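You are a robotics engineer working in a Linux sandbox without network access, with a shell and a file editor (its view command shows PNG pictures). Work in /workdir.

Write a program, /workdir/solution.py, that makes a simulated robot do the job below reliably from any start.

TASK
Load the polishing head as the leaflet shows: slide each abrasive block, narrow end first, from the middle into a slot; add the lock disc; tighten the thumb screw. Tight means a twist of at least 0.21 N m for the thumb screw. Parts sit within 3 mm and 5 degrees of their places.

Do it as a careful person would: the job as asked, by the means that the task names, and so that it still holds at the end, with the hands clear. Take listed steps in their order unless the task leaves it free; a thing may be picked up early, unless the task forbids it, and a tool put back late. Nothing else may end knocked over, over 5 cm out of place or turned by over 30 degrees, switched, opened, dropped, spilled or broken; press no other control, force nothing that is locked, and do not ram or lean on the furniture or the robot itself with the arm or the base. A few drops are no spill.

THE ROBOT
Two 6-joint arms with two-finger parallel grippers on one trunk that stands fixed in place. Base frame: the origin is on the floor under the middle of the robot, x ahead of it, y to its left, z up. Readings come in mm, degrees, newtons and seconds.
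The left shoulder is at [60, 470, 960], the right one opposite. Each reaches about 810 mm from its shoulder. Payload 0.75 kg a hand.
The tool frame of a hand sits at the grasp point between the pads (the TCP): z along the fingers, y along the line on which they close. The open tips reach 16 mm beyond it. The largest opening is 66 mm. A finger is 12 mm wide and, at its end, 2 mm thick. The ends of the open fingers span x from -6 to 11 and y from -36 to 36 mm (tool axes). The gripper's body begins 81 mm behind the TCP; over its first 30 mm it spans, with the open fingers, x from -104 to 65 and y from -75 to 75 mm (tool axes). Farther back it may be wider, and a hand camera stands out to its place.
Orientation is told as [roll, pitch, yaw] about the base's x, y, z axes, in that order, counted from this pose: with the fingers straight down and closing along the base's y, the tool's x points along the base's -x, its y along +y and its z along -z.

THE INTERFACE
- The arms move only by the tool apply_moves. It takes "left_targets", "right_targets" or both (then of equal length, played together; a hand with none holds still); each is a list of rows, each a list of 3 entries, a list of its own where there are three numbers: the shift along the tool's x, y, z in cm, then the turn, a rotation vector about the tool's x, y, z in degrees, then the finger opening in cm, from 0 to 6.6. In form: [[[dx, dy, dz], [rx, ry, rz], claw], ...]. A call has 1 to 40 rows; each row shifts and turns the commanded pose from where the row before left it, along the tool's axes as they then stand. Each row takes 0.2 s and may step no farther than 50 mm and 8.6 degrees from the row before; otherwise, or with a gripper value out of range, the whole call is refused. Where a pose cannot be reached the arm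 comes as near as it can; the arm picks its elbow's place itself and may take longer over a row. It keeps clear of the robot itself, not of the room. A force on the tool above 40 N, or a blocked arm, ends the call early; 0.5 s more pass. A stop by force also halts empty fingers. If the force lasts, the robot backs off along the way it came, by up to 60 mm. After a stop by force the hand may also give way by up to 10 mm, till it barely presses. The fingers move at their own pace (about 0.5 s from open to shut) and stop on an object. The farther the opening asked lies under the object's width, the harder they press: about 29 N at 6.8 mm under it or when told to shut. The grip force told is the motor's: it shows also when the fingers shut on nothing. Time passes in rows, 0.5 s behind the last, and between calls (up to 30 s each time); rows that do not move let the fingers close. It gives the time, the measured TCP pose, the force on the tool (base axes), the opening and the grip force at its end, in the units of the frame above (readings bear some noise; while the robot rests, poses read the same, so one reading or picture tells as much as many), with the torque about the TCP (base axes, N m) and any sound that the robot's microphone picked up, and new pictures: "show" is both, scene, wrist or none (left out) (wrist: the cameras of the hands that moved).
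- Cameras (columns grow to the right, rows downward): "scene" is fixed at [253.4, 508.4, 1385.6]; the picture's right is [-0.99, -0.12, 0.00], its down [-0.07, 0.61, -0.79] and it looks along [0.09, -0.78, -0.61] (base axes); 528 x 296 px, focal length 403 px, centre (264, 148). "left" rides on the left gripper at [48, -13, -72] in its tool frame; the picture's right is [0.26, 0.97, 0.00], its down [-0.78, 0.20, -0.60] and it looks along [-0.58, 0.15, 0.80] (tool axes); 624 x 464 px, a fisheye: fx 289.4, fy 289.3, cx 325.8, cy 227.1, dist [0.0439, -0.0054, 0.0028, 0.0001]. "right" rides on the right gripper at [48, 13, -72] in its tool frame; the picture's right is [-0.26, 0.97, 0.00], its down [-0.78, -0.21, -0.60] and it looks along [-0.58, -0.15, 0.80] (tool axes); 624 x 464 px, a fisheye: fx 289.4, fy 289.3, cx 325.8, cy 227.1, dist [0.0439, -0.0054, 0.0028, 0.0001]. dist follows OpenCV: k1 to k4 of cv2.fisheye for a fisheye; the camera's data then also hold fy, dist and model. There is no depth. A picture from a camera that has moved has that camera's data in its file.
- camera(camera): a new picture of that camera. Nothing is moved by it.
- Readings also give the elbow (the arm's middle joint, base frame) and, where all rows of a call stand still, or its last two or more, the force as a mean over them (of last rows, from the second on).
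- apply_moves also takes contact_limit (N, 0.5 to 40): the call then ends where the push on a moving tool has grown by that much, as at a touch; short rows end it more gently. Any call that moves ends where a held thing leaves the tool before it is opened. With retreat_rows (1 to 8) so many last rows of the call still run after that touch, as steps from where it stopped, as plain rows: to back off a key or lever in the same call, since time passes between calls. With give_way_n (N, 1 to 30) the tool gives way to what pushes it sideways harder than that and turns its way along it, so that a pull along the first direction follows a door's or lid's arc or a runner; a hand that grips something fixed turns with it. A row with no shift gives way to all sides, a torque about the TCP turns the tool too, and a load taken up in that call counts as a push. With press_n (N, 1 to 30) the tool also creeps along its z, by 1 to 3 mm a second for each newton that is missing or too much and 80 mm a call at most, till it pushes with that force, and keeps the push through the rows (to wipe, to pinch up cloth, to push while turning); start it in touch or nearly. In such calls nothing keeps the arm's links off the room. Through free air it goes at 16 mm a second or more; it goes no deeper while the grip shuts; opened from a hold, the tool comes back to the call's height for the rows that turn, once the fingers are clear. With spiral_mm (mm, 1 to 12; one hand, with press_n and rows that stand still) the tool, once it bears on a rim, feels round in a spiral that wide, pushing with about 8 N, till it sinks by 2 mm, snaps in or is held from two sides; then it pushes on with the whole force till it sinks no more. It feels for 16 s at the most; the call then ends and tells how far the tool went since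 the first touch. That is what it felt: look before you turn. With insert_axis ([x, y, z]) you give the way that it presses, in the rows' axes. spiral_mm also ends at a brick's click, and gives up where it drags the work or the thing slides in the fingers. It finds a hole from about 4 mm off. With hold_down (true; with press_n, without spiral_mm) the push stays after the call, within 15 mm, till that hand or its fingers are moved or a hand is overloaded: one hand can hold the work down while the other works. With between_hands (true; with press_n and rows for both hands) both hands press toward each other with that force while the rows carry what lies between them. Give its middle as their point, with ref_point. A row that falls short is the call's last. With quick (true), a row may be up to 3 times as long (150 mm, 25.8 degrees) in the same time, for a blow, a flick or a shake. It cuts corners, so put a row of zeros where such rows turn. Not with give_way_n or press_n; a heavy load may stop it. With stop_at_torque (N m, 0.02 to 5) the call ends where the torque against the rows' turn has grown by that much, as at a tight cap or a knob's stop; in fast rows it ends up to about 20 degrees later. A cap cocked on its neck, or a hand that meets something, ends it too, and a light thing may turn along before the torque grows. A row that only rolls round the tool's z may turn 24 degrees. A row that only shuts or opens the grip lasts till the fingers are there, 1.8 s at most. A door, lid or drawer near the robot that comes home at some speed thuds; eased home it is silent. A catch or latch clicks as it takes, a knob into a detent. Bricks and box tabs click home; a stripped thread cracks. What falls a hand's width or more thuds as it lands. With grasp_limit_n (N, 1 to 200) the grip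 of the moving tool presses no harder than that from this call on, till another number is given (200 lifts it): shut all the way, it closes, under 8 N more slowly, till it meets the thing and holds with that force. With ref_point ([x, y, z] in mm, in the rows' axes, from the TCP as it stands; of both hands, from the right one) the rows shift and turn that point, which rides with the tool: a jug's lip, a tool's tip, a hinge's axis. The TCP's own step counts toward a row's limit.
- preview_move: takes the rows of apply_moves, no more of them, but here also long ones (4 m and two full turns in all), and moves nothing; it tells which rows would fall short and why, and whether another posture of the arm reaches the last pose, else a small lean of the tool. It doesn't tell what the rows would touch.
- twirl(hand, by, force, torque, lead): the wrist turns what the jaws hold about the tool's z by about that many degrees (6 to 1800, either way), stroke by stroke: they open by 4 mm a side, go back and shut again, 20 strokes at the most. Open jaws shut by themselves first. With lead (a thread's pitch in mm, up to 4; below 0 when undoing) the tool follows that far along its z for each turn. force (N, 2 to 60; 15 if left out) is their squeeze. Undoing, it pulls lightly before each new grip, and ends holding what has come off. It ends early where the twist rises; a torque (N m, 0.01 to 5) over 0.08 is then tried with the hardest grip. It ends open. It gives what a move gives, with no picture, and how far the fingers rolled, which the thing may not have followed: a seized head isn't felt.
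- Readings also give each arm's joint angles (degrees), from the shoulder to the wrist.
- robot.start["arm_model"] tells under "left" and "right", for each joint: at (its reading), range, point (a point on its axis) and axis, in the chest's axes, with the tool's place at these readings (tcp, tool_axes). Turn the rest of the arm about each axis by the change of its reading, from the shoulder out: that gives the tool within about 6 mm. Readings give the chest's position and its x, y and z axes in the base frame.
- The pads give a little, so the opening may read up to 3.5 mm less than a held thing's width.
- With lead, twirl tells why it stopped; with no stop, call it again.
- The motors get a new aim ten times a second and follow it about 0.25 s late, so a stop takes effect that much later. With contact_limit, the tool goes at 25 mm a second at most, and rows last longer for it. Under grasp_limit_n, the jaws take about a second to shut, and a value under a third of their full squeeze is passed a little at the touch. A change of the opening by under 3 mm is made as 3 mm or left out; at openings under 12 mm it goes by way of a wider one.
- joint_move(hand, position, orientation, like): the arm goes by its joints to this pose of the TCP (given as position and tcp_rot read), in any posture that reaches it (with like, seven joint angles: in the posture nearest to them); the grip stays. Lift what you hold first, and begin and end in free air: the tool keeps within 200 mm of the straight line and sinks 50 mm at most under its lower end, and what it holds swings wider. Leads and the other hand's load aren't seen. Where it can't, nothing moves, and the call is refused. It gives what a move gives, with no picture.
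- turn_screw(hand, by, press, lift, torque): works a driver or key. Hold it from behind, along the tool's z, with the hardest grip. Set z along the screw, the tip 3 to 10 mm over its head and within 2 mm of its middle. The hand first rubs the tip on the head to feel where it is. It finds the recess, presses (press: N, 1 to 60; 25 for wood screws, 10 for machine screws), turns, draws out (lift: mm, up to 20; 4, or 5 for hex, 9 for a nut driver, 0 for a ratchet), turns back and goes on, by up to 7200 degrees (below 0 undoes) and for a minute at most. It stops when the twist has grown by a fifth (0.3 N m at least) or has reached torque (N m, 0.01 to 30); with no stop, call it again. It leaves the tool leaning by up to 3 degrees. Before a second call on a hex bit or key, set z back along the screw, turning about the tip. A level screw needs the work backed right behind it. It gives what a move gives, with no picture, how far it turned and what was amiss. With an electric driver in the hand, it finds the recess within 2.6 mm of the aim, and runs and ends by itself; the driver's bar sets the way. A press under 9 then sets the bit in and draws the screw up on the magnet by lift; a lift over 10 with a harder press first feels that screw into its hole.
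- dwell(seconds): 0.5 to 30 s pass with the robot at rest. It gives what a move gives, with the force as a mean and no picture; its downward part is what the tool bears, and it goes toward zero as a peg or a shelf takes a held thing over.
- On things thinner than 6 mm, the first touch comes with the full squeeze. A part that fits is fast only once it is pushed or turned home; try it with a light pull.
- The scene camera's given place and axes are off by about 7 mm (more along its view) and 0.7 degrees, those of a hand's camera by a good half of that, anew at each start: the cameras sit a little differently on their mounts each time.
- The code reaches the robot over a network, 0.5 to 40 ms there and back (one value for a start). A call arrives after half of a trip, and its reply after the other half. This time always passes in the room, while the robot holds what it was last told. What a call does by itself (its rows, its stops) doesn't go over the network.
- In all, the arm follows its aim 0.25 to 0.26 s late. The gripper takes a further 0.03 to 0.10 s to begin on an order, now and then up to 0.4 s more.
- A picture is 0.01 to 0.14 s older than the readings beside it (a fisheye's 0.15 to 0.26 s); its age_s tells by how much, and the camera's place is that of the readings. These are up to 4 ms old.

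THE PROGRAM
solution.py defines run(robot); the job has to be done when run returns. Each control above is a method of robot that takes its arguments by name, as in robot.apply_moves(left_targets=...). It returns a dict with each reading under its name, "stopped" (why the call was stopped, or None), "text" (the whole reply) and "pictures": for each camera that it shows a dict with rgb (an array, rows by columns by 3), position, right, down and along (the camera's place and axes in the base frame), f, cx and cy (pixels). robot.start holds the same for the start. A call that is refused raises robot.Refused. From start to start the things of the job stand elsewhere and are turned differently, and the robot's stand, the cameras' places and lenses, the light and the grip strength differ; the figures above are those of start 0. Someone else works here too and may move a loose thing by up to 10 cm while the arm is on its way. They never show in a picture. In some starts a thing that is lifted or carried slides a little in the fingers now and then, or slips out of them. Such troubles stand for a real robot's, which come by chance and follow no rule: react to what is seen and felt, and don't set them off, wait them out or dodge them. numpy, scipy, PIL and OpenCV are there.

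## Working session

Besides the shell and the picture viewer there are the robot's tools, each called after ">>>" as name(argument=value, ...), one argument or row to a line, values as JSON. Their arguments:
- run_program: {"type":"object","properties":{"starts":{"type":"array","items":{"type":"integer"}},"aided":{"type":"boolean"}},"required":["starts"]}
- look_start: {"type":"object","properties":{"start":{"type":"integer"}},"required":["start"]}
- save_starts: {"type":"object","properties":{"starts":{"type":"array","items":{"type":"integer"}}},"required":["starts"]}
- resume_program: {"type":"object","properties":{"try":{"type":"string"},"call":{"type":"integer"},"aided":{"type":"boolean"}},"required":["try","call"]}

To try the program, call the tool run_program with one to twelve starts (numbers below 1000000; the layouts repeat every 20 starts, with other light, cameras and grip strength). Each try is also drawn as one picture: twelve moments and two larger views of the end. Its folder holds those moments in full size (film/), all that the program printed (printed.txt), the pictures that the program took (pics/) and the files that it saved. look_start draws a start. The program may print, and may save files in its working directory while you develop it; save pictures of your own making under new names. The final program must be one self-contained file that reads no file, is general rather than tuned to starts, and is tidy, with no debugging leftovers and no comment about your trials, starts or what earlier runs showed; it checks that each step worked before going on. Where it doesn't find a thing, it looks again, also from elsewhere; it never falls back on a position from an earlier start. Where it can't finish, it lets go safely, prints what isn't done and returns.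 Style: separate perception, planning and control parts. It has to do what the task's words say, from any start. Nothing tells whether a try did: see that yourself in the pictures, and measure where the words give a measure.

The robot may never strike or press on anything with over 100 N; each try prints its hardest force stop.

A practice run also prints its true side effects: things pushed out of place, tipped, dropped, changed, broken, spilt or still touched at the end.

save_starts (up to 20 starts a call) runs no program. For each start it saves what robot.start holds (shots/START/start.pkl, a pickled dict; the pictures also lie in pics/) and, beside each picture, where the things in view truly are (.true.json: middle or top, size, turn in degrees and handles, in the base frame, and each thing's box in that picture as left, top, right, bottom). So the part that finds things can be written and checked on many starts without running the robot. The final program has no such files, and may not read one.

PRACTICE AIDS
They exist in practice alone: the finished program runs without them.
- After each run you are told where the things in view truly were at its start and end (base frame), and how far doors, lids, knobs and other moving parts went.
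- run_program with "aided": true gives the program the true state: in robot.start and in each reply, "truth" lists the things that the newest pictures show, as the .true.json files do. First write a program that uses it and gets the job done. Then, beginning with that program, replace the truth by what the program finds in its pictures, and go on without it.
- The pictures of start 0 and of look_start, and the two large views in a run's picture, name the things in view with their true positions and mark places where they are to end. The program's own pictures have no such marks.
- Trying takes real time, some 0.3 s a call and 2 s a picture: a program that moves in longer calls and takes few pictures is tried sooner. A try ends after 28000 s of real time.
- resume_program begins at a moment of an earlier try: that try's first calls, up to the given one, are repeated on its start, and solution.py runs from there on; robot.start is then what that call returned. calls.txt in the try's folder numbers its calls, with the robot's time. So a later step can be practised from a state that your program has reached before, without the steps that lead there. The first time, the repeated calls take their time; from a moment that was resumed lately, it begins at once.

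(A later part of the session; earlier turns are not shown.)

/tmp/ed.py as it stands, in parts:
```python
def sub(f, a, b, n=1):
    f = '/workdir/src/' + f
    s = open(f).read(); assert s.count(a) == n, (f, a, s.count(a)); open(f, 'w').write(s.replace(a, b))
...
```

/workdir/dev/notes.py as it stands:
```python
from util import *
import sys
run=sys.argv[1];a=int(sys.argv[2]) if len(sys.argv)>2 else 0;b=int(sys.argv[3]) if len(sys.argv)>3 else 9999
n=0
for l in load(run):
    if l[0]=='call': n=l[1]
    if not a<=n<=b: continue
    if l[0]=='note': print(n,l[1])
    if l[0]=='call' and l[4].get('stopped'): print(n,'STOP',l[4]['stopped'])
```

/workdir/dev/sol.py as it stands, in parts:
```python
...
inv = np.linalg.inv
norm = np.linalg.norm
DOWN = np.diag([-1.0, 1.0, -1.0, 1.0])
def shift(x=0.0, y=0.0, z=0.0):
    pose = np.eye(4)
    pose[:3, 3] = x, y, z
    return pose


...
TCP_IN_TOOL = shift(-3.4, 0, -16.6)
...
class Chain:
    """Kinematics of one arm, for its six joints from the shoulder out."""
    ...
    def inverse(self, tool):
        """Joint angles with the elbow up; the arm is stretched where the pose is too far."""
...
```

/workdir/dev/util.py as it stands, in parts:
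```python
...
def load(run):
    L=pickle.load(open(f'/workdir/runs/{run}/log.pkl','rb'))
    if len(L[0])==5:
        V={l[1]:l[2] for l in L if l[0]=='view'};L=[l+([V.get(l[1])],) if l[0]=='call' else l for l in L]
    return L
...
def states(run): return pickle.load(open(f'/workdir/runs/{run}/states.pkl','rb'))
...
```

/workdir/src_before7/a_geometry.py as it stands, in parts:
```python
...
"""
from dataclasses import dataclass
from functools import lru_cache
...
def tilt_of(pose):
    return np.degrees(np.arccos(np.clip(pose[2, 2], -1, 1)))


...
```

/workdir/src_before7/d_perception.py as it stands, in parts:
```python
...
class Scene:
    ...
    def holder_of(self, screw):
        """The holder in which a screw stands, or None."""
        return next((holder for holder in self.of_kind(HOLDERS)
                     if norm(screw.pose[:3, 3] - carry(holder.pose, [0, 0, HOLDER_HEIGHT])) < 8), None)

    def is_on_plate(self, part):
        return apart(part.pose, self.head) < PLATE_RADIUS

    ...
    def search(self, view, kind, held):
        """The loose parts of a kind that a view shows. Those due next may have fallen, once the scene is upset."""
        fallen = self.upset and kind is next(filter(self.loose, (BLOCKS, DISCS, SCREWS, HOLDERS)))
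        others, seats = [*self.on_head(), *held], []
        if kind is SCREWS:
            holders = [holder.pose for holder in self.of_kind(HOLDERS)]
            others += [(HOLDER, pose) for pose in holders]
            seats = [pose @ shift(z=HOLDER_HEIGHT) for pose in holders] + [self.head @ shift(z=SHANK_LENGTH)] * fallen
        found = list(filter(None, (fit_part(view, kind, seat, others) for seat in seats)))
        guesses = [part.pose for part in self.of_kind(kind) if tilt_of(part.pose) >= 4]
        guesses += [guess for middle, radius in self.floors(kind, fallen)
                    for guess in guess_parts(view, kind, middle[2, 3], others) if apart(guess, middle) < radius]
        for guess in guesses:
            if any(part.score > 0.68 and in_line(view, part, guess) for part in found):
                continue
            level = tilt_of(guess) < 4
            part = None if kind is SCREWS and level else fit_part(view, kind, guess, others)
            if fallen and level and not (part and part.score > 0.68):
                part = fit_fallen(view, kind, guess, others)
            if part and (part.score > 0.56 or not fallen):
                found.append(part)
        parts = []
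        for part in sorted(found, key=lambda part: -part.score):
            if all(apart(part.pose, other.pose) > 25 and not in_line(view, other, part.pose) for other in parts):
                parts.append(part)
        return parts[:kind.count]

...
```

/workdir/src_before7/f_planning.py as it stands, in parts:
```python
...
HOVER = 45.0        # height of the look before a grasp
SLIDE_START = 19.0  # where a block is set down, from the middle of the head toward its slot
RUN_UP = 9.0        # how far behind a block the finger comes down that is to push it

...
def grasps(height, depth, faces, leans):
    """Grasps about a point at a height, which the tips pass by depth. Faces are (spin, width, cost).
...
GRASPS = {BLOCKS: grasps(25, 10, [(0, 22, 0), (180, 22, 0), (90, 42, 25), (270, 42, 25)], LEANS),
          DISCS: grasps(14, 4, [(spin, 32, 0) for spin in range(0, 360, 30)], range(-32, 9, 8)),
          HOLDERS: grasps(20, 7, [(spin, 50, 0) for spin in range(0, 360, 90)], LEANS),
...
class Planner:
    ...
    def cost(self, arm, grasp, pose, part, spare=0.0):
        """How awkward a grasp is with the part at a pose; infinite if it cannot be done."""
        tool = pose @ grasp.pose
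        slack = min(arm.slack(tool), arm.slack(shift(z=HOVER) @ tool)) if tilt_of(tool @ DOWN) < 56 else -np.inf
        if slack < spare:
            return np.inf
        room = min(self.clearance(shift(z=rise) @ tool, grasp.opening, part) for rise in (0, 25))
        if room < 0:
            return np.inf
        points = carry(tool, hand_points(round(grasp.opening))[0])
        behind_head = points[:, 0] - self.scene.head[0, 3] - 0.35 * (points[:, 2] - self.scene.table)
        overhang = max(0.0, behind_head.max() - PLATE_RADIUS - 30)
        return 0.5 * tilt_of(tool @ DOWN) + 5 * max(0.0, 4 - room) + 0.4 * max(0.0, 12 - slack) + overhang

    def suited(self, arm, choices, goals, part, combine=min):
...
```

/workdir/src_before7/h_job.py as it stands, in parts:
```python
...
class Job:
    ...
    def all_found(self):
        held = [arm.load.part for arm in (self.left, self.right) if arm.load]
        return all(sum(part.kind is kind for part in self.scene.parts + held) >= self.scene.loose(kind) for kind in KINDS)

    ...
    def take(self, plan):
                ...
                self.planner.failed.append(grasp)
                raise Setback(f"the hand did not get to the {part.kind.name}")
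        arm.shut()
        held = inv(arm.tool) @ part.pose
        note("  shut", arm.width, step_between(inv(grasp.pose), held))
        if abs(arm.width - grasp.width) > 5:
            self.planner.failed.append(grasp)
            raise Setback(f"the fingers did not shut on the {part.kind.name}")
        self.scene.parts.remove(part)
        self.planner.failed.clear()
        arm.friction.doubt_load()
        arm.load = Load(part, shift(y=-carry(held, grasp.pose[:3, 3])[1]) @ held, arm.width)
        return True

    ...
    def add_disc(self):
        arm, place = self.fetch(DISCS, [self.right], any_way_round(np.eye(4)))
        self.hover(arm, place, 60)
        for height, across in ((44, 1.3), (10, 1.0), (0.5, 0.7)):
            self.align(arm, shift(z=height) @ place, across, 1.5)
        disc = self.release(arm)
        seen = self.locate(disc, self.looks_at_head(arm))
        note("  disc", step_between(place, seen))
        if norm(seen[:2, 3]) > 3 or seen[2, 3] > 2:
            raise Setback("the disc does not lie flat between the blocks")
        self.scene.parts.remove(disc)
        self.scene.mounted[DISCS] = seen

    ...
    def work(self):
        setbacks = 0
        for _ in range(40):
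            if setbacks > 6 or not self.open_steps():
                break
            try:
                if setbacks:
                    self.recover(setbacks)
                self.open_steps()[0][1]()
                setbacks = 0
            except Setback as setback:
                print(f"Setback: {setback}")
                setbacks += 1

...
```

```bash
cd /workdir/dev; cat > t42.py <<'E'
from t30 import *
import os
for run in sorted(os.listdir('../runs')):
    if not run.startswith(tuple(sys.argv[1:])): continue
    L=load(run);ST=states(run);out={}
    for l in L:
        if l[0]=='call' and ST.get(l[1]):
            S=pickle.loads(ST[l[1]]);o=l[4]
            if not S: continue
            hand=S['working'];ch=Chain(hand);ld=S[hand]['load']
            pose=shift(*o[hand+'_position']);pose[:3,:3]=Rotation.from_euler('xyz',o[hand+'_tcp_rot'],degrees=True).as_matrix()
            j=ch.inverse(pose@DOWN@inv(TCP_IN_TOOL))
            key=ld[0][:5] if ld else ('tight' if len(S['mounted'])==2 and hand=='right' else 'free')
            out.setdefault(key,[]).append((j[2],norm(o[hand+'_force'])))
    print(run,{k:'J3>=%.0f F<=%.0f'%(min(a for a,b in v),max(b for a,b in v)) for k,v in out.items()})
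E
python t42.py 042 041 040
```

```text
040_start5 {'free': 'J3>=51 F<=17', 'thumb': 'J3>=51 F<=22', 'tight': 'J3>=39 F<=23', 'screw': 'J3>=56 F<=14'}
041_start5 {'free': 'J3>=45 F<=15', 'thumb': 'J3>=45 F<=22', 'tight': 'J3>=27 F<=24', 'screw': 'J3>=57 F<=13'}
042_start18 {'free': 'J3>=27 F<=24', 'abras': 'J3>=33 F<=19', 'lock ': 'J3>=50 F<=24', 'thumb': 'J3>=49 F<=27', 'tight': 'J3>=51 F<=17'}
042_start19 {'free': 'J3>=26 F<=22', 'abras': 'J3>=38 F<=19', 'lock ': 'J3>=38 F<=23', 'thumb': 'J3>=42 F<=14', 'tight': 'J3>=51 F<=19'}
042_start20 {'free': 'J3>=35 F<=23', 'abras': 'J3>=45 F<=12', 'lock ': 'J3>=59 F<=13', 'thumb': 'J3>=43 F<=17', 'tight': 'J3>=81 F<=13'}
042_start21 {'free': 'J3>=26 F<=21', 'abras': 'J3>=44 F<=19', 'lock ': 'J3>=34 F<=19', 'thumb': 'J3>=29 F<=23', 'tight': 'J3>=54 F<=19'}
042_start28 {'free': 'J3>=28 F<=21', 'abras': 'J3>=42 F<=19', 'lock ': 'J3>=42 F<=22', 'thumb': 'J3>=37 F<=21', 'tight': 'J3>=56 F<=17'}
042_start29 {'free': 'J3>=27 F<=21', 'abras': 'J3>=43 F<=16', 'lock ': 'J3>=42 F<=20', 'thumb': 'J3>=43 F<=17', 'tight': 'J3>=68 F<=15'}
042_start30 {'free': 'J3>=25 F<=24', 'abras': 'J3>=29 F<=28', 'lock ': 'J3>=20 F<=40', 'screw': 'J3>=50 F<=20', 'thumb': 'J3>=48 F<=20', 'tight': 'J3>=29 F<=25'}
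042_start31 {'free': 'J3>=42 F<=21', 'abras': 'J3>=69 F<=12', 'lock ': 'J3>=60 F<=18', 'thumb': 'J3>=50 F<=16', 'tight': 'J3>=96 F<=11'}
042_start32 {'free': 'J3>=32 F<=22', 'abras': 'J3>=44 F<=20', 'lock ': 'J3>=54 F<=19', 'thumb': 'J3>=34 F<=20', 'tight': 'J3>=55 F<=19'}
042_start33 {'free': 'J3>=28 F<=20', 'abras': 'J3>=37 F<=19', 'lock ': 'J3>=33 F<=20', 'screw': 'J3>=54 F<=16', 'thumb': 'J3>=78 F<=12', 'tight': 'J3>=53 F<=18'}
042_start34 {'free': 'J3>=26 F<=22', 'abras': 'J3>=23 F<=17', 'lock ': 'J3>=37 F<=25', 'screw': 'J3>=60 F<=15', 'thumb': 'J3>=62 F<=13', 'tight': 'J3>=36 F<=22'}
042_start37 {'free': 'J3>=26 F<=21', 'abras': 'J3>=24 F<=14', 'lock ': 'J3>=46 F<=17', 'thumb': 'J3>=33 F<=23', 'tight': 'J3>=71 F<=14'}
```

```bash
cd /workdir; cat > /tmp/e1.py <<'E'
from ed import *
sub('f_planning.py', '''        return 0.5 * tilt_of(tool @ DOWN) + 5 * max(0.0, 4 - room) + 0.4 * max(0.0, 12 - slack) + overhang
''', '''        stretch = max(0.0, EASY_ELBOW - arm.chain.inverse(shift(z=HOVER) @ tool)[2])
        return 0.5 * (lean + stretch) + 5 * max(0.0, 4 - room) + 0.4 * max(0.0, 12 - slack) + overhang
''')
sub('f_planning.py', '''        slack = min(arm.slack(tool), arm.slack(shift(z=HOVER) @ tool)) if tilt_of(tool @ DOWN) < 56 else -np.inf
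''', '''        lean = tilt_of(tool @ DOWN)
        slack = min(arm.slack(tool), arm.slack(shift(z=HOVER) @ tool)) if lean < 56 else -np.inf
''')
sub('f_planning.py', '''RUN_UP = 9.0 ''', '''EASY_ELBOW = 48.0   # with a straighter elbow, the arm sags and feels forces poorly
RUN_UP = 9.0 ''')
sub('f_planning.py', "DISCS: grasps(14, 4,", "DISCS: grasps(14, 5,")
sub('h_job.py', "((44, 1.3), (10, 1.0), (0.5, 0.7))", "((42, 1.3), (32, 2.0), (10, 1.0), (0.5, 0.7))")
sub('d_perception.py', '''        found = list(filter(None, (fit_part(view, kind, seat, others) for seat in seats)))
''', '''        found = [replace(part, score=part.score + 0.2)
                 for part in filter(None, (fit_part(view, kind, seat, others) for seat in seats))]
''')
sub('a_geometry.py', "from dataclasses import dataclass", "from dataclasses import dataclass, replace")
sub('d_perception.py', '''    def is_on_plate(self, part):''', '''    def lift(self, part):
        """Strike a part from the loose ones, with a screw that stands in it."""
        self.parts = [other for other in self.parts if part not in (other, self.holder_of(other))]

    def is_on_plate(self, part):''')
sub('h_job.py', '''        self.scene.parts.remove(part)
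        self.planner.failed.clear()''', '''        self.scene.lift(part)
        self.planner.failed.clear()''')
sub('h_job.py', '''                setbacks = 0
            except''', '''                self.scene.upset = any(tilt_of(part.pose) > 4 for part in self.scene.parts) or not self.all_found()
                setbacks = 0
            except''')
E
cd /tmp && python e1.py; cd /workdir; sed -n '/def holder_of/,/def is_on_plate/p' src/d_perception.py
```

```text
    def holder_of(self, screw):
        """The holder in which a screw stands, or None."""
        return next((holder for holder in self.of_kind(HOLDERS)
                     if norm(screw.pose[:3, 3] - carry(holder.pose, [0, 0, HOLDER_HEIGHT])) < 8), None)

    def lift(self, part):
        """Strike a part from the loose ones, with a screw that stands in it."""
        self.parts = [other for other in self.parts if part not in (other, self.holder_of(other))]

    def is_on_plate(self, part):
```

```bash
cd /workdir/dev; python notes.py 042_start33 380 470 | cut -c1-150 | head -50; for r in ../runs/042* ../runs/028*; do python notes.py $(basename $r) | awk -v r=$(basename $r) '/take/{t=$0} /seen/{s=$0; gsub(/[\[\]]/," ",s); split(s,a," "); if (a[3]=="False" || a[4]*a[4]+a[5]*a[5]>100) print r, substr(t,1,60), "|", substr($0,1,60)}'; done
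```

```text
384   held [ 0.07  0.04 -0.01  0.19 -0.26  0.01] 0.83 281 31.7
384   aligned [-1.08 -0.46  0.59 -0.07  0.03  0.24]
394   held [ 0.01  0.02 -0.   -0.01 -0.06  0.  ] 0.75 277 31.7
394   aligned [ 0.28 -0.43  0.64 -0.3  -0.21  0.12]
398   disc [-0.13 -0.59  0.85 -0.3  -0.76  0.  ]
398 take left screw holder [478.48 134.67 717.08] 10 lead 0.0 spin 180 lean 0 [327.34 -18.76]
404   seen True [-0.77 -1.26  1.35 -0.12  0.16 -0.09] 0.0
408   seen True [0.08 0.27 0.04 0.07 0.26 0.01] 0.0
411   shut 48.9 [-0.61  1.08 -0.97  0.17  0.01 -0.03]
412 STOP stopped in row 8 (left hand): the held thing left the tool; the commanded pose is now the measured one
412 !! the left arm was stopped: stopped in row 8 (left hand): the held thing left the tool; the commanded pose is now the measured one
422 take left screw holder [477.07 144.2  717.76] 12 lead 0.0 spin 180 lean 0 [327.34 -18.76]
427   seen True [-0.82 -1.85  0.76 -0.11  0.13  0.48] 0.0
432   seen True [-0.11 -0.1  -0.22 -0.07 -0.03 -0.08] 0.0
438   shut 48.9 [-0.56 -0.28 -0.37 -0.18  0.29  0.08]
442   held [ 0.58  0.13  0.26  0.11 -0.14 -0.09] 0.44 270 48.9
443   down [-1.04  0.64  0.37 -0.22 -0.05  0.23]
447 take right thumb screw [326.31 -17.76 745.88] 12 lead 0.0 spin -60 lean 20 False
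453   seen True [  2.09  -7.44   5.06 -58.59  -5.76   3.27] 0.0
453 take right thumb screw [329.89 -24.61 750.94] 17 lead 0.0 spin 90 lean 64 [ 324.58 -182.22]
458   seen True [ 0.32  6.09  4.2  58.63  3.17  1.79] 0.0
458 take right thumb screw [328.34 -18.03 747.93] 17 lead 0.0 spin 40 lean 20 False
461   seen True [-0.39 -0.37 -0.04 -0.34 -0.07 -0.  ] 0.0
464   seen True [-0.02 -0.1  -0.    0.03  0.2   0.  ] 0.0
466   shut 30.4 [ 0.32 -0.83 -0.13 -0.31 -0.06 -0.14]
470   held [ 0.42  0.19 -0.4   0.18 -0.48  0.03] 0.75 154 30.4
470   above [-0.    0.79 48.86  0.59 -0.2  -0.  ]
042_start18 52 take right abrasive block [ 363.44 -188.96  716.87] -58 l | 57   seen False [ 0.  0.  0.  0.  0. -0.] 0.55
042_start19 155 take right abrasive block [ 320.15 -264.87  717.02] -82  | 161   seen False [ 0. -0.  0. -0. -0.  0.] 0.55
042_start20 50 take right abrasive block [ 329.55 -341.79  716.18] 56 le | 53   seen False [-0.  0.  0. -0. -0. -0.] 0.62
042_start30 568 take right thumb screw [405.8   13.27 752.67] 66 lead 0. | 573   seen False [ 0.  0. -0. -0.  0.  0.] 0.0
042_start30 573 take left thumb screw [547.66 186.98 745.36] 74 lead 0.0 | 578   seen False [ 0. -0.  0. -0.  0. -0.] 0.0
028_start12 95 take right abrasive block [300.23 -45.47 720.36] -102 lea | 100   seen False [ 0.  0.  0. -0.  0. -0.] 0.38
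028_start13 114 take right abrasive block [ 386.67 -323.27  718.09] 151  | 119   seen False [0. 0. 0. 0. 0. 0.] 0.05
028_start13 217 take right abrasive block [ 386.67 -323.27  718.09] 151  | 222   seen False [0. 0. 0. 0. 0. 0.] 0.05
028_start13 222 take right abrasive block [ 386.67 -323.27  718.09] 151  | 227   seen False [0. 0. 0. 0. 0. 0.] 0.05
028_start13 227 take right abrasive block [ 386.67 -323.27  718.09] 151  | 232   seen False [0. 0. 0. 0. 0. 0.] 0.05
028_start13 232 take right abrasive block [ 386.67 -323.27  718.09] 151  | 237   seen False [0. 0. 0. 0. 0. 0.] 0.05
028_start13 237 take right abrasive block [ 386.67 -323.27  718.09] 151  | 242   seen False [0. 0. 0. 0. 0. 0.] 0.05
028_start13 242 take right abrasive block [ 386.67 -323.27  718.09] 151  | 248   seen False [0. 0. 0. 0. 0. 0.] 0.05
028_start13 248 take right abrasive block [ 386.67 -323.27  718.09] 151  | 253   seen False [0. 0. 0. 0. 0. 0.] 0.05
028_start13 253 take right abrasive block [ 386.67 -323.27  718.09] 151  | 259   seen False [0. 0. 0. 0. 0. 0.] 0.05
028_start13 259 take right abrasive block [ 386.67 -323.27  718.09] 151  | 265   seen False [0. 0. 0. 0. 0. 0.] 0.05
028_start13 265 take right abrasive block [ 386.67 -323.27  718.09] 151  | 273   seen False [ 0. -0.  0. -0. -0. -0.] 0.08
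028_start13 278 take right abrasive block [ 388.57 -317.32  716.17] 153  | 283   seen False [-0. -0.  0. -0. -0.  0.] 0.13
028_start13 283 take right abrasive block [ 388.57 -317.32  716.17] 153  | 288   seen False [-0. -0.  0. -0. -0.  0.] 0.13
028_start13 288 take right abrasive block [ 388.57 -317.32  716.17] 153  | 295   seen False [-0. -0.  0.  0.  0. -0.] 0.08
028_start13 296 take right abrasive block [ 383.37 -319.43  718.55] 151  | 302   seen False [-0. -0.  0.  0.  0. -0.] 0.08
028_start13 302 take right abrasive block [ 383.37 -319.43  718.55] 151  | 307   seen False [-0. -0.  0.  0.  0. -0.] 0.08
028_start13 307 take right abrasive block [ 383.37 -319.43  718.55] 151  | 313   seen False [-0. -0.  0.  0.  0. -0.] 0.08
028_start13 313 take right abrasive block [ 383.37 -319.43  718.55] 151  | 320   seen False [ 0.  0.  0. -0. -0. -0.] 0.08
028_start13 327 take right abrasive block [ 393.32 -318.09  720.33] -26  | 332   seen False [0. 0. 0. 0. 0. 0.] 0.03
028_start13 345 take right abrasive block [ 388.53 -316.21  718.51] -27  | 352   seen False [ 0. -0. -0.  0.  0. -0.] 0.12
028_start13 353 take right abrasive block [ 392.34 -318.23  717.69] -26  | 359   seen False [ 0. -0. -0.  0.  0. -0.] 0.12
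028_start13 359 take right abrasive block [ 392.34 -318.23  717.69] -26  | 364   seen False [ 0. -0. -0.  0.  0. -0.] 0.12
028_start13 364 take right abrasive block [ 392.34 -318.23  717.69] -26  | 369   seen False [ 0. -0. -0.  0.  0. -0.] 0.12
028_start13 369 take right abrasive block [ 392.34 -318.23  717.69] -26  | 374   seen False [ 0. -0. -0.  0.  0. -0.] 0.12
028_start13 374 take right abrasive block [ 392.34 -318.23  717.69] -26  | 379   seen False [ 0. -0. -0.  0.  0. -0.] 0.12
028_start13 379 take right abrasive block [ 392.34 -318.23  717.69] -26  | 384   seen False [ 0. -0. -0.  0.  0. -0.] 0.12
028_start13 384 take right abrasive block [ 392.34 -318.23  717.69] -26  | 389   seen False [ 0. -0. -0.  0.  0. -0.] 0.12
028_start13 389 take right abrasive block [ 392.34 -318.23  717.69] -26  | 395   seen False [ 0. -0. -0.  0.  0. -0.] 0.12
028_start13 399 take right abrasive block [ 387.25 -313.33  717.36] -27  | 403   seen False [ 0. -0.  0. -0.  0.  0.] 0.2
028_start13 403 take right abrasive block [ 387.25 -313.33  717.36] -27  | 408   seen False [ 0. -0.  0. -0.  0.  0.] 0.2
028_start13 408 take right abrasive block [ 387.25 -313.33  717.36] -27  | 413   seen False [ 0. -0.  0. -0.  0.  0.] 0.2
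028_start13 413 take right abrasive block [ 387.25 -313.33  717.36] -27  | 419   seen False [ 0. -0.  0. -0.  0.  0.] 0.2
028_start13 442 take right abrasive block [ 387.25 -313.33  717.36] -27  | 449   seen False [ 0. -0.  0. -0.  0.  0.] 0.2
028_start13 449 take right abrasive block [ 387.25 -313.33  717.36] -27  | 454   seen False [ 0. -0.  0. -0.  0.  0.] 0.2
028_start13 454 take right abrasive block [ 387.25 -313.33  717.36] -27  | 459   seen False [ 0. -0.  0. -0.  0.  0.] 0.2
028_start13 492 take right abrasive block [ 387.25 -313.33  717.36] -27  | 498   seen False [ 0. -0.  0. -0.  0.  0.] 0.2
028_start13 498 take right abrasive block [ 387.25 -313.33  717.36] -27  | 503   seen False [ 0. -0.  0. -0.  0.  0.] 0.2
028_start13 503 take right abrasive block [ 387.25 -313.33  717.36] -27  | 508   seen False [ 0. -0.  0. -0.  0.  0.] 0.2
028_start13 508 take right abrasive block [ 387.25 -313.33  717.36] -27  | 515   seen False [ 0. -0.  0. -0.  0. -0.] 0.24
028_start13 516 take right abrasive block [ 387.34 -321.08  717.61] -29  | 521   seen False [ 0. -0.  0. -0.  0. -0.] 0.24
028_start13 521 take right abrasive block [ 387.34 -321.08  717.61] -29  | 527   seen False [ 0. -0.  0. -0.  0. -0.] 0.24
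028_start13 527 take right abrasive block [ 387.34 -321.08  717.61] -29  | 532   seen False [ 0. -0.  0. -0.  0. -0.] 0.24
028_start13 532 take right abrasive block [ 387.34 -321.08  717.61] -29  | 537   seen False [ 0. -0.  0. -0.  0. -0.] 0.24
028_start13 537 take right abrasive block [ 387.34 -321.08  717.61] -29  | 542   seen False [ 0. -0.  0. -0.  0. -0.] 0.24
028_start13 542 take right abrasive block [ 387.34 -321.08  717.61] -29  | 549   seen False [ 0.  0.  0.  0.  0. -0.] 0.17
028_start13 554 take right abrasive block [ 388.35 -317.5   716.2 ] -27  | 558   seen False [ 0. -0.  0.  0.  0. -0.] 0.15
028_start13 558 take right abrasive block [ 388.35 -317.5   716.2 ] -27  | 564   seen False [ 0. -0.  0.  0.  0. -0.] 0.15
028_start13 564 take right abrasive block [ 388.35 -317.5   716.2 ] -27  | 569   seen False [ 0. -0.  0.  0.  0. -0.] 0.15
028_start13 569 take right abrasive block [ 388.35 -317.5   716.2 ] -27  | 576   seen False [ 0.  0.  0.  0. -0.  0.] 0.14
028_start13 577 take right abrasive block [ 390.25 -315.    704.49] -29  | 582   seen False [ 0.  0.  0.  0. -0.  0.] 0.14
028_start13 582 take right abrasive block [ 390.25 -315.    704.49] -29  | 587   seen False [ 0.  0.  0.  0. -0.  0.] 0.14
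028_start13 587 take right abrasive block [ 390.25 -315.    704.49] -29  | 592   seen False [ 0.  0.  0.  0. -0.  0.] 0.14
028_start13 592 take right abrasive block [ 390.25 -315.    704.49] -29  | 597   seen False [ 0.  0.  0.  0. -0.  0.] 0.14
028_start13 597 take right abrasive block [ 390.25 -315.    704.49] -29  | 602   seen False [ 0.  0.  0.  0. -0.  0.] 0.14
028_start13 602 take right abrasive block [ 390.25 -315.    704.49] -29  | 607   seen False [ 0.  0.  0.  0. -0.  0.] 0.14
028_start13 611 take right abrasive block [ 390.25 -315.    704.49] -29  | 615   seen False [ 0.  0.  0.  0. -0.  0.] 0.14
028_start13 615 take right abrasive block [ 390.25 -315.    704.49] -29  | 620   seen False [ 0.  0.  0.  0. -0.  0.] 0.14
028_start13 620 take right abrasive block [ 390.25 -315.    704.49] -29  | 626   seen False [ 0.  0.  0.  0. -0.  0.] 0.14
028_start13 626 take right abrasive block [ 390.25 -315.    704.49] -29  | 632   seen False [ 0.  0.  0.  0. -0.  0.] 0.14
028_start13 632 take right abrasive block [ 390.25 -315.    704.49] -29  | 637   seen False [ 0.  0.  0.  0. -0.  0.] 0.14
028_start13 637 take right abrasive block [ 390.25 -315.    704.49] -29  | 642   seen False [ 0.  0.  0.  0. -0.  0.] 0.14
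028_start13 642 take right abrasive block [ 390.25 -315.    704.49] -29  | 647   seen False [ 0.  0.  0.  0. -0.  0.] 0.14
028_start13 647 take right abrasive block [ 390.25 -315.    704.49] -29  | 652   seen False [ 0.  0.  0.  0. -0.  0.] 0.14
028_start13 652 take right abrasive block [ 390.25 -315.    704.49] -29  | 657   seen False [ 0.  0.  0.  0. -0.  0.] 0.14
028_start13 657 take right abrasive block [ 390.25 -315.    704.49] -29  | 663   seen False [ 0.  0.  0.  0. -0.  0.] 0.14
028_start13 667 take right abrasive block [ 390.25 -315.    704.49] -29  | 674   seen False [-0.  0.  0.  0. -0. -0.] 0.29
028_start13 675 take right abrasive block [ 387.8  -320.59  714.11] -29  | 681   seen False [-0.  0.  0.  0. -0. -0.] 0.29
028_start13 681 take right abrasive block [ 387.8  -320.59  714.11] -29  | 686   seen False [-0.  0.  0.  0. -0. -0.] 0.29
028_start13 686 take right abrasive block [ 387.8  -320.59  714.11] -29  | 691   seen False [-0.  0.  0.  0. -0. -0.] 0.29
028_start13 691 take right abrasive block [ 387.8  -320.59  714.11] -29  | 697   seen False [-0.  0.  0.  0. -0. -0.] 0.29
028_start13 697 take right abrasive block [ 387.8  -320.59  714.11] -29  | 702   seen False [-0.  0.  0.  0. -0. -0.] 0.29
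028_start13 702 take right abrasive block [ 387.8  -320.59  714.11] -29  | 707   seen False [-0.  0.  0.  0. -0. -0.] 0.29
028_start13 707 take right abrasive block [ 387.8  -320.59  714.11] -29  | 713   seen False [-0.  0.  0.  0. -0. -0.] 0.29
028_start13 713 take right abrasive block [ 387.8  -320.59  714.11] -29  | 718   seen False [-0.  0.  0.  0. -0. -0.] 0.29
028_start13 718 take right abrasive block [ 387.8  -320.59  714.11] -29  | 723   seen False [-0.  0.  0.  0. -0. -0.] 0.29
028_start13 727 take right abrasive block [ 387.8  -320.59  714.11] -29  | 732   seen False [-0.  0.  0.  0. -0. -0.] 0.29
028_start13 732 take right abrasive block [ 387.8  -320.59  714.11] -29  | 739   seen False [-0.  0.  0. -0.  0.  0.] 0.27
028_start13 740 take right abrasive block [ 387.6  -320.02  712.3 ] -29  | 748   seen False [ 0.  0. -0.  0. -0.  0.] 0.3
028_start13 749 take right abrasive block [ 393.75 -317.92  720.26] -26  | 755   seen False [ 0.  0. -0.  0. -0.  0.] 0.3
028_start13 755 take right abrasive block [ 393.75 -317.92  720.26] -26  | 760   seen False [ 0.  0. -0.  0. -0.  0.] 0.3
028_start13 760 take right abrasive block [ 393.75 -317.92  720.26] -26  | 765   seen False [ 0.  0. -0.  0. -0.  0.] 0.3
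028_start13 777 take right abrasive block [ 401.47 -315.57  717.35] -21  | 781   seen False [-0.  0. -0.  0.  0.  0.] 0.25
028_start13 781 take right abrasive block [ 401.47 -315.57  717.35] -21  | 786   seen False [-0.  0. -0.  0.  0.  0.] 0.25
028_start13 786 take right abrasive block [ 401.47 -315.57  717.35] -21  | 792   seen False [-0.  0. -0.  0.  0.  0.] 0.25
028_start13 792 take right abrasive block [ 401.47 -315.57  717.35] -21  | 797   seen False [-0.  0. -0.  0.  0.  0.] 0.25
028_start13 797 take right abrasive block [ 401.47 -315.57  717.35] -21  | 802   seen False [-0.  0. -0.  0.  0.  0.] 0.25
028_start13 802 take right abrasive block [ 401.47 -315.57  717.35] -21  | 807   seen False [-7.35 -0.14  6.03  0.92 -0.09 -2.69] 0.18
028_start13 807 take right abrasive block [ 394.57 -313.06  723.39] -24  | 812   seen False [ 0.  0.  0. -0. -0.  0.] 0.18
028_start13 812 take right abrasive block [ 394.57 -313.06  723.39] -24  | 817   seen False [ 0.  0.  0. -0. -0.  0.] 0.18
028_start13 817 take right abrasive block [ 394.57 -313.06  723.39] -24  | 822   seen False [ 0.  0.  0. -0. -0.  0.] 0.18
028_start13 822 take right abrasive block [ 394.57 -313.06  723.39] -24  | 828   seen False [ 0.  0.  0. -0. -0.  0.] 0.18
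028_start13 832 take right abrasive block [ 394.57 -313.06  723.39] -24  | 837   seen False [ 0.  0.  0. -0. -0.  0.] 0.18
028_start13 837 take right abrasive block [ 394.57 -313.06  723.39] -24  | 843   seen False [ 0.  0.  0. -0. -0.  0.] 0.18
028_start13 843 take right abrasive block [ 394.57 -313.06  723.39] -24  | 848   seen False [ 0.  0.  0. -0. -0.  0.] 0.18
028_start13 848 take right abrasive block [ 394.57 -313.06  723.39] -24  | 854   seen False [ 0.  0.  0. -0. -0.  0.] 0.18
028_start13 854 take right abrasive block [ 394.57 -313.06  723.39] -24  | 859   seen False [ 0.  0.  0. -0. -0.  0.] 0.18
028_start13 859 take right abrasive block [ 394.57 -313.06  723.39] -24  | 864   seen False [ 0.  0.  0. -0. -0.  0.] 0.18
028_start13 864 take right abrasive block [ 394.57 -313.06  723.39] -24  | 869   seen False [ 0.  0.  0. -0. -0.  0.] 0.18
028_start13 869 take right abrasive block [ 394.57 -313.06  723.39] -24  | 874   seen False [ 0.  0.  0. -0. -0.  0.] 0.18
028_start13 874 take right abrasive block [ 394.57 -313.06  723.39] -24  | 880   seen False [ 0.  0.  0. -0. -0.  0.] 0.18
028_start13 880 take right abrasive block [ 394.57 -313.06  723.39] -24  | 885   seen False [ 0.  0.  0. -0. -0.  0.] 0.18
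028_start14 90 take right abrasive block [361.98 -39.91 716.96] -125 lea | 99   seen False [-0.  0.  0.  0.  0.  0.] 0.87
028_start14 283 take right abrasive block [356.52  -8.49 716.56] -79 lea | 292   seen False [ 0.  0.  0. -0. -0.  0.] 0.53
028_start14 293 take right abrasive block [359.66  -8.74 717.82] -79 lea | 301   seen False [-0.  0.  0.  0.  0. -0.] 0.53
028_start14 436 take left screw holder [459.32 145.8  717.14] 24 lead 0. | 445   seen False [ 0. -0.  0.  0.  0. -0.] 0.0
028_start16 52 take right abrasive block [377.5  -54.01 717.71] -78 lead | 57   seen False [ 0.  0.  0.  0.  0. -0.] 0.61
028_start17 160 take right abrasive block [250.24  60.79 719.03] 9 lead  | 175   seen False [ 0.  0.  0. -0. -0.  0.] 0.41
028_start17 205 take right abrasive block [265.62 -35.   721.3 ] -60 lea | 210   seen False [ 0. -0.  0.  0.  0.  0.] 0.67
028_start17 210 take right abrasive block [265.62 -35.   721.3 ] -60 lea | 216   seen False [ 0. -0.  0.  0.  0.  0.] 0.67
028_start17 216 take right abrasive block [265.62 -35.   721.3 ] -60 lea | 222   seen False [ 0. -0.  0.  0.  0.  0.] 0.67
028_start17 222 take right abrasive block [265.62 -35.   721.3 ] -60 lea | 228   seen False [ 0. -0.  0.  0.  0.  0.] 0.67
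028_start17 228 take right abrasive block [265.62 -35.   721.3 ] -60 lea | 234   seen False [ 0. -0.  0.  0.  0.  0.] 0.67
028_start17 234 take right abrasive block [265.62 -35.   721.3 ] -60 lea | 239   seen False [ 0. -0.  0.  0.  0.  0.] 0.67
028_start17 239 take right abrasive block [265.62 -35.   721.3 ] -60 lea | 245   seen False [ 0. -0.  0.  0.  0.  0.] 0.67
028_start17 245 take right abrasive block [258.13  41.24 720.84] 32 lead | 251   seen True [  5.01 -10.47   2.64   0.39   0.44 -13.25] 
028_start17 251 take right abrasive block [267.89  34.98 723.54] 19 lead | 257   seen True [-12.76   2.73  -2.95   0.04  -0.39  -3.1 ] 
028_start17 251 take right abrasive block [267.89  34.98 723.54] 19 lead | 267   seen False [ 0.  0.  0.  0.  0. -0.] 0.23
028_start17 268 take right abrasive block [246.72 128.3  720.45] -72 lea | 273   seen False [ 0.  0.  0. -0. -0. -0.] 1.94
028_start17 277 take right abrasive block [254.91  33.52 720.65] 15 lead | 281   seen False [ 0.  0.  0.  0.  0. -0.] 0.23
028_start17 281 take right abrasive block [265.62 -35.   721.3 ] -60 lea | 285   seen False [ 0. -0.  0.  0.  0.  0.] 0.67
028_start17 285 take right abrasive block [265.62 -35.   721.3 ] -60 lea | 290   seen False [ 0. -0.  0.  0.  0.  0.] 0.67
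028_start17 290 take right abrasive block [265.62 -35.   721.3 ] -60 lea | 294   seen False [ 0. -0.  0.  0.  0.  0.] 0.67
028_start17 294 take right abrasive block [254.91  33.52 720.65] 15 lead | 298   seen False [ 0.  0.  0.  0.  0. -0.] 0.23
028_start17 298 take right abrasive block [265.62 -35.   721.3 ] -60 lea | 302   seen False [ 0. -0.  0.  0.  0.  0.] 0.67
028_start17 302 take right abrasive block [254.91  33.52 720.65] 15 lead | 306   seen False [ 0.  0.  0.  0.  0. -0.] 0.23
028_start17 306 take right abrasive block [265.62 -35.   721.3 ] -60 lea | 311   seen False [ 0. -0.  0.  0.  0.  0.] 0.67
028_start17 311 take right abrasive block [265.62 -35.   721.3 ] -60 lea | 315   seen False [ 0. -0.  0.  0.  0.  0.] 0.67
028_start17 315 take right abrasive block [265.62 -35.   721.3 ] -60 lea | 320   seen False [ 0. -0.  0.  0.  0.  0.] 0.67
028_start17 324 take right abrasive block [265.62 -35.   721.3 ] -60 lea | 328   seen False [ 0. -0.  0.  0.  0.  0.] 0.67
028_start17 328 take right abrasive block [254.91  33.52 720.65] 15 lead | 332   seen False [ 0.  0.  0.  0.  0. -0.] 0.23
028_start17 332 take right abrasive block [265.62 -35.   721.3 ] -60 lea | 336   seen False [ 0. -0.  0.  0.  0.  0.] 0.67
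028_start17 336 take right abrasive block [265.62 -35.   721.3 ] -60 lea | 340   seen False [ 0. -0.  0.  0.  0.  0.] 0.67
028_start17 340 take right abrasive block [246.72 128.3  720.45] -72 lea | 344   seen False [ 0.  0.  0. -0. -0. -0.] 1.94
028_start17 344 take right abrasive block [265.62 -35.   721.3 ] -60 lea | 349   seen False [ 0. -0.  0.  0.  0.  0.] 0.67
028_start17 349 take right abrasive block [265.62 -35.   721.3 ] -60 lea | 353   seen False [ 0. -0.  0.  0.  0.  0.] 0.67
028_start17 353 take right abrasive block [265.62 -35.   721.3 ] -60 lea | 358   seen False [ 0. -0.  0.  0.  0.  0.] 0.67
028_start17 358 take right abrasive block [265.62 -35.   721.3 ] -60 lea | 362   seen False [ 0. -0.  0.  0.  0.  0.] 0.67
028_start17 362 take right abrasive block [265.62 -35.   721.3 ] -60 lea | 367   seen False [ 0. -0.  0.  0.  0.  0.] 0.67
028_start17 371 take right abrasive block [265.62 -35.   721.3 ] -60 lea | 375   seen False [ 0. -0.  0.  0.  0.  0.] 0.67
028_start17 375 take right abrasive block [246.72 128.3  720.45] -72 lea | 379   seen False [ 0.  0.  0. -0. -0. -0.] 1.94
028_start17 379 take right abrasive block [254.91  33.52 720.65] 15 lead | 384   seen False [ 0.  0.  0.  0.  0. -0.] 0.23
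028_start17 384 take right abrasive block [254.91  33.52 720.65] 15 lead | 389   seen False [ 0.  0.  0.  0.  0. -0.] 0.23
028_start17 389 take right abrasive block [265.62 -35.   721.3 ] -60 lea | 393   seen False [ 0. -0.  0.  0.  0.  0.] 0.67
028_start17 393 take right abrasive block [265.62 -35.   721.3 ] -60 lea | 398   seen False [ 0. -0.  0.  0.  0.  0.] 0.67
028_start17 398 take right abrasive block [265.62 -35.   721.3 ] -60 lea | 402   seen False [ 0. -0.  0.  0.  0.  0.] 0.67
028_start17 402 take right abrasive block [265.62 -35.   721.3 ] -60 lea | 406   seen False [ 0. -0.  0.  0.  0.  0.] 0.67
028_start17 406 take right abrasive block [265.62 -35.   721.3 ] -60 lea | 410   seen False [ 0. -0.  0.  0.  0.  0.] 0.67
028_start17 410 take right abrasive block [265.62 -35.   721.3 ] -60 lea | 415   seen False [ 0. -0.  0.  0.  0.  0.] 0.67
028_start17 419 take right abrasive block [265.62 -35.   721.3 ] -60 lea | 423   seen False [ 0. -0.  0.  0.  0.  0.] 0.67
028_start17 423 take right abrasive block [246.72 128.3  720.45] -72 lea | 428   seen False [ 0.  0.  0. -0. -0. -0.] 1.94
028_start17 428 take right abrasive block [246.72 128.3  720.45] -72 lea | 433   seen False [ 0.  0.  0. -0. -0. -0.] 1.94
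028_start17 433 take right abrasive block [265.62 -35.   721.3 ] -60 lea | 437   seen False [ 0. -0.  0.  0.  0.  0.] 0.67
028_start17 458 take right abrasive block [265.62 -35.   721.3 ] -60 lea | 466   seen False [ 0. -0.  0.  0.  0.  0.] 0.67
028_start17 466 take right abrasive block [253.12  31.97 719.33] 16 lead | 471   seen False [ 0. -0. -0.  0.  0. -0.] 0.36
028_start17 471 take right abrasive block [265.62 -35.   721.3 ] -60 lea | 476   seen False [ 0. -0.  0.  0.  0.  0.] 0.67
028_start17 476 take right abrasive block [253.12  31.97 719.33] 16 lead | 481   seen False [ 0. -0. -0.  0.  0. -0.] 0.36
028_start17 481 take right abrasive block [265.62 -35.   721.3 ] -60 lea | 486   seen False [ 0. -0.  0.  0.  0.  0.] 0.67
028_start17 490 take right abrasive block [265.62 -35.   721.3 ] -60 lea | 496   seen False [ 0. -0.  0.  0.  0.  0.] 0.67
028_start17 496 take right abrasive block [265.62 -35.   721.3 ] -60 lea | 511   seen False [ 0. -0.  0. -0. -0.  0.] 0.64
028_start17 512 take right abrasive block [265.07 -33.7  720.42] -60 lea | 517   seen False [ 0. -0.  0. -0. -0.  0.] 0.64
028_start17 517 take right abrasive block [265.07 -33.7  720.42] -60 lea | 522   seen False [ 0. -0.  0. -0. -0.  0.] 0.64
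028_start17 522 take right abrasive block [253.12  31.97 719.33] 16 lead | 537   seen False [ 0.  0.  0. -0. -0. -0.] 0.41
028_start17 538 take right abrasive block [262.11 117.94 718.64] -132 le | 542   seen False [-0.  0. -0.  0. -0.  0.] 2.54
028_start17 542 take right abrasive block [259.96  30.84 719.35] 16 lead | 546   seen False [ 0.  0.  0. -0. -0. -0.] 0.41
028_start17 546 take right abrasive block [265.07 -33.7  720.42] -60 lea | 550   seen False [ 0. -0.  0. -0. -0.  0.] 0.64
028_start17 550 take right abrasive block [265.07 -33.7  720.42] -60 lea | 554   seen False [ 0. -0.  0. -0. -0.  0.] 0.64
028_start17 554 take right abrasive block [265.07 -33.7  720.42] -60 lea | 558   seen False [ 0. -0.  0. -0. -0.  0.] 0.64
028_start2 250 take right abrasive block [347.37  -5.06 718.63] -89 lea | 261   seen False [ 0.  0.  0.  0.  0. -0.] 0.66
028_start3 166 take right abrasive block [ 491.49 -366.    717.03] -20  | 171   seen False [ 0. -0.  0.  0.  0.  0.] 0.37
028_start7 34 take right abrasive block [ 534.02 -330.03  715.92] 51 le | 39   seen False [ 0.  0.  0. -0.  0.  0.] 0.14
028_start7 100 take right abrasive block [ 353.23 -113.45  716.49] -68  | 108   seen False [ 0.  0.  0.  0.  0. -0.] 0.93
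028_start7 127 take right abrasive block [ 357.36 -111.32  718.97] -68  | 133   seen False [ 0. -0. -0.  0. -0.  0.] 1.38
```

```bash
cd /workdir; ls; wc -l src/*; cat dev/build.sh; cat /tmp/ed.py
```

```text
dev
pics
runs
shots
solution.py
src
src_before6
src_before7
start0
   80 src/a_geometry.py
  181 src/b_shapes.py
   54 src/c_kinematics.py
  502 src/d_perception.py
  273 src/f_planning.py
  263 src/g_control.py
  510 src/h_job.py
 1863 total
#!/bin/bash
# usage: build.sh [extra files appended for development]
cd /workdir; cat src/[a-z]_*.py > dev/sol.py; cat dev/sol.py "$@" > solution.py
def sub(f, a, b, n=1):
    f = '/workdir/src/' + f
    s = open(f).read(); assert s.count(a) == n, (f, a, s.count(a)); open(f, 'w').write(s.replace(a, b))
def between(f, a, b, new):
    """replace from the start of a up to (not including) b"""
    f = '/workdir/src/' + f
    s = open(f).read(); assert s.count(a) == 1, (a, s.count(a)); i = s.index(a); j = s.index(b, i + 1); open(f, 'w').write(s[:i] + new + s[j:])
```

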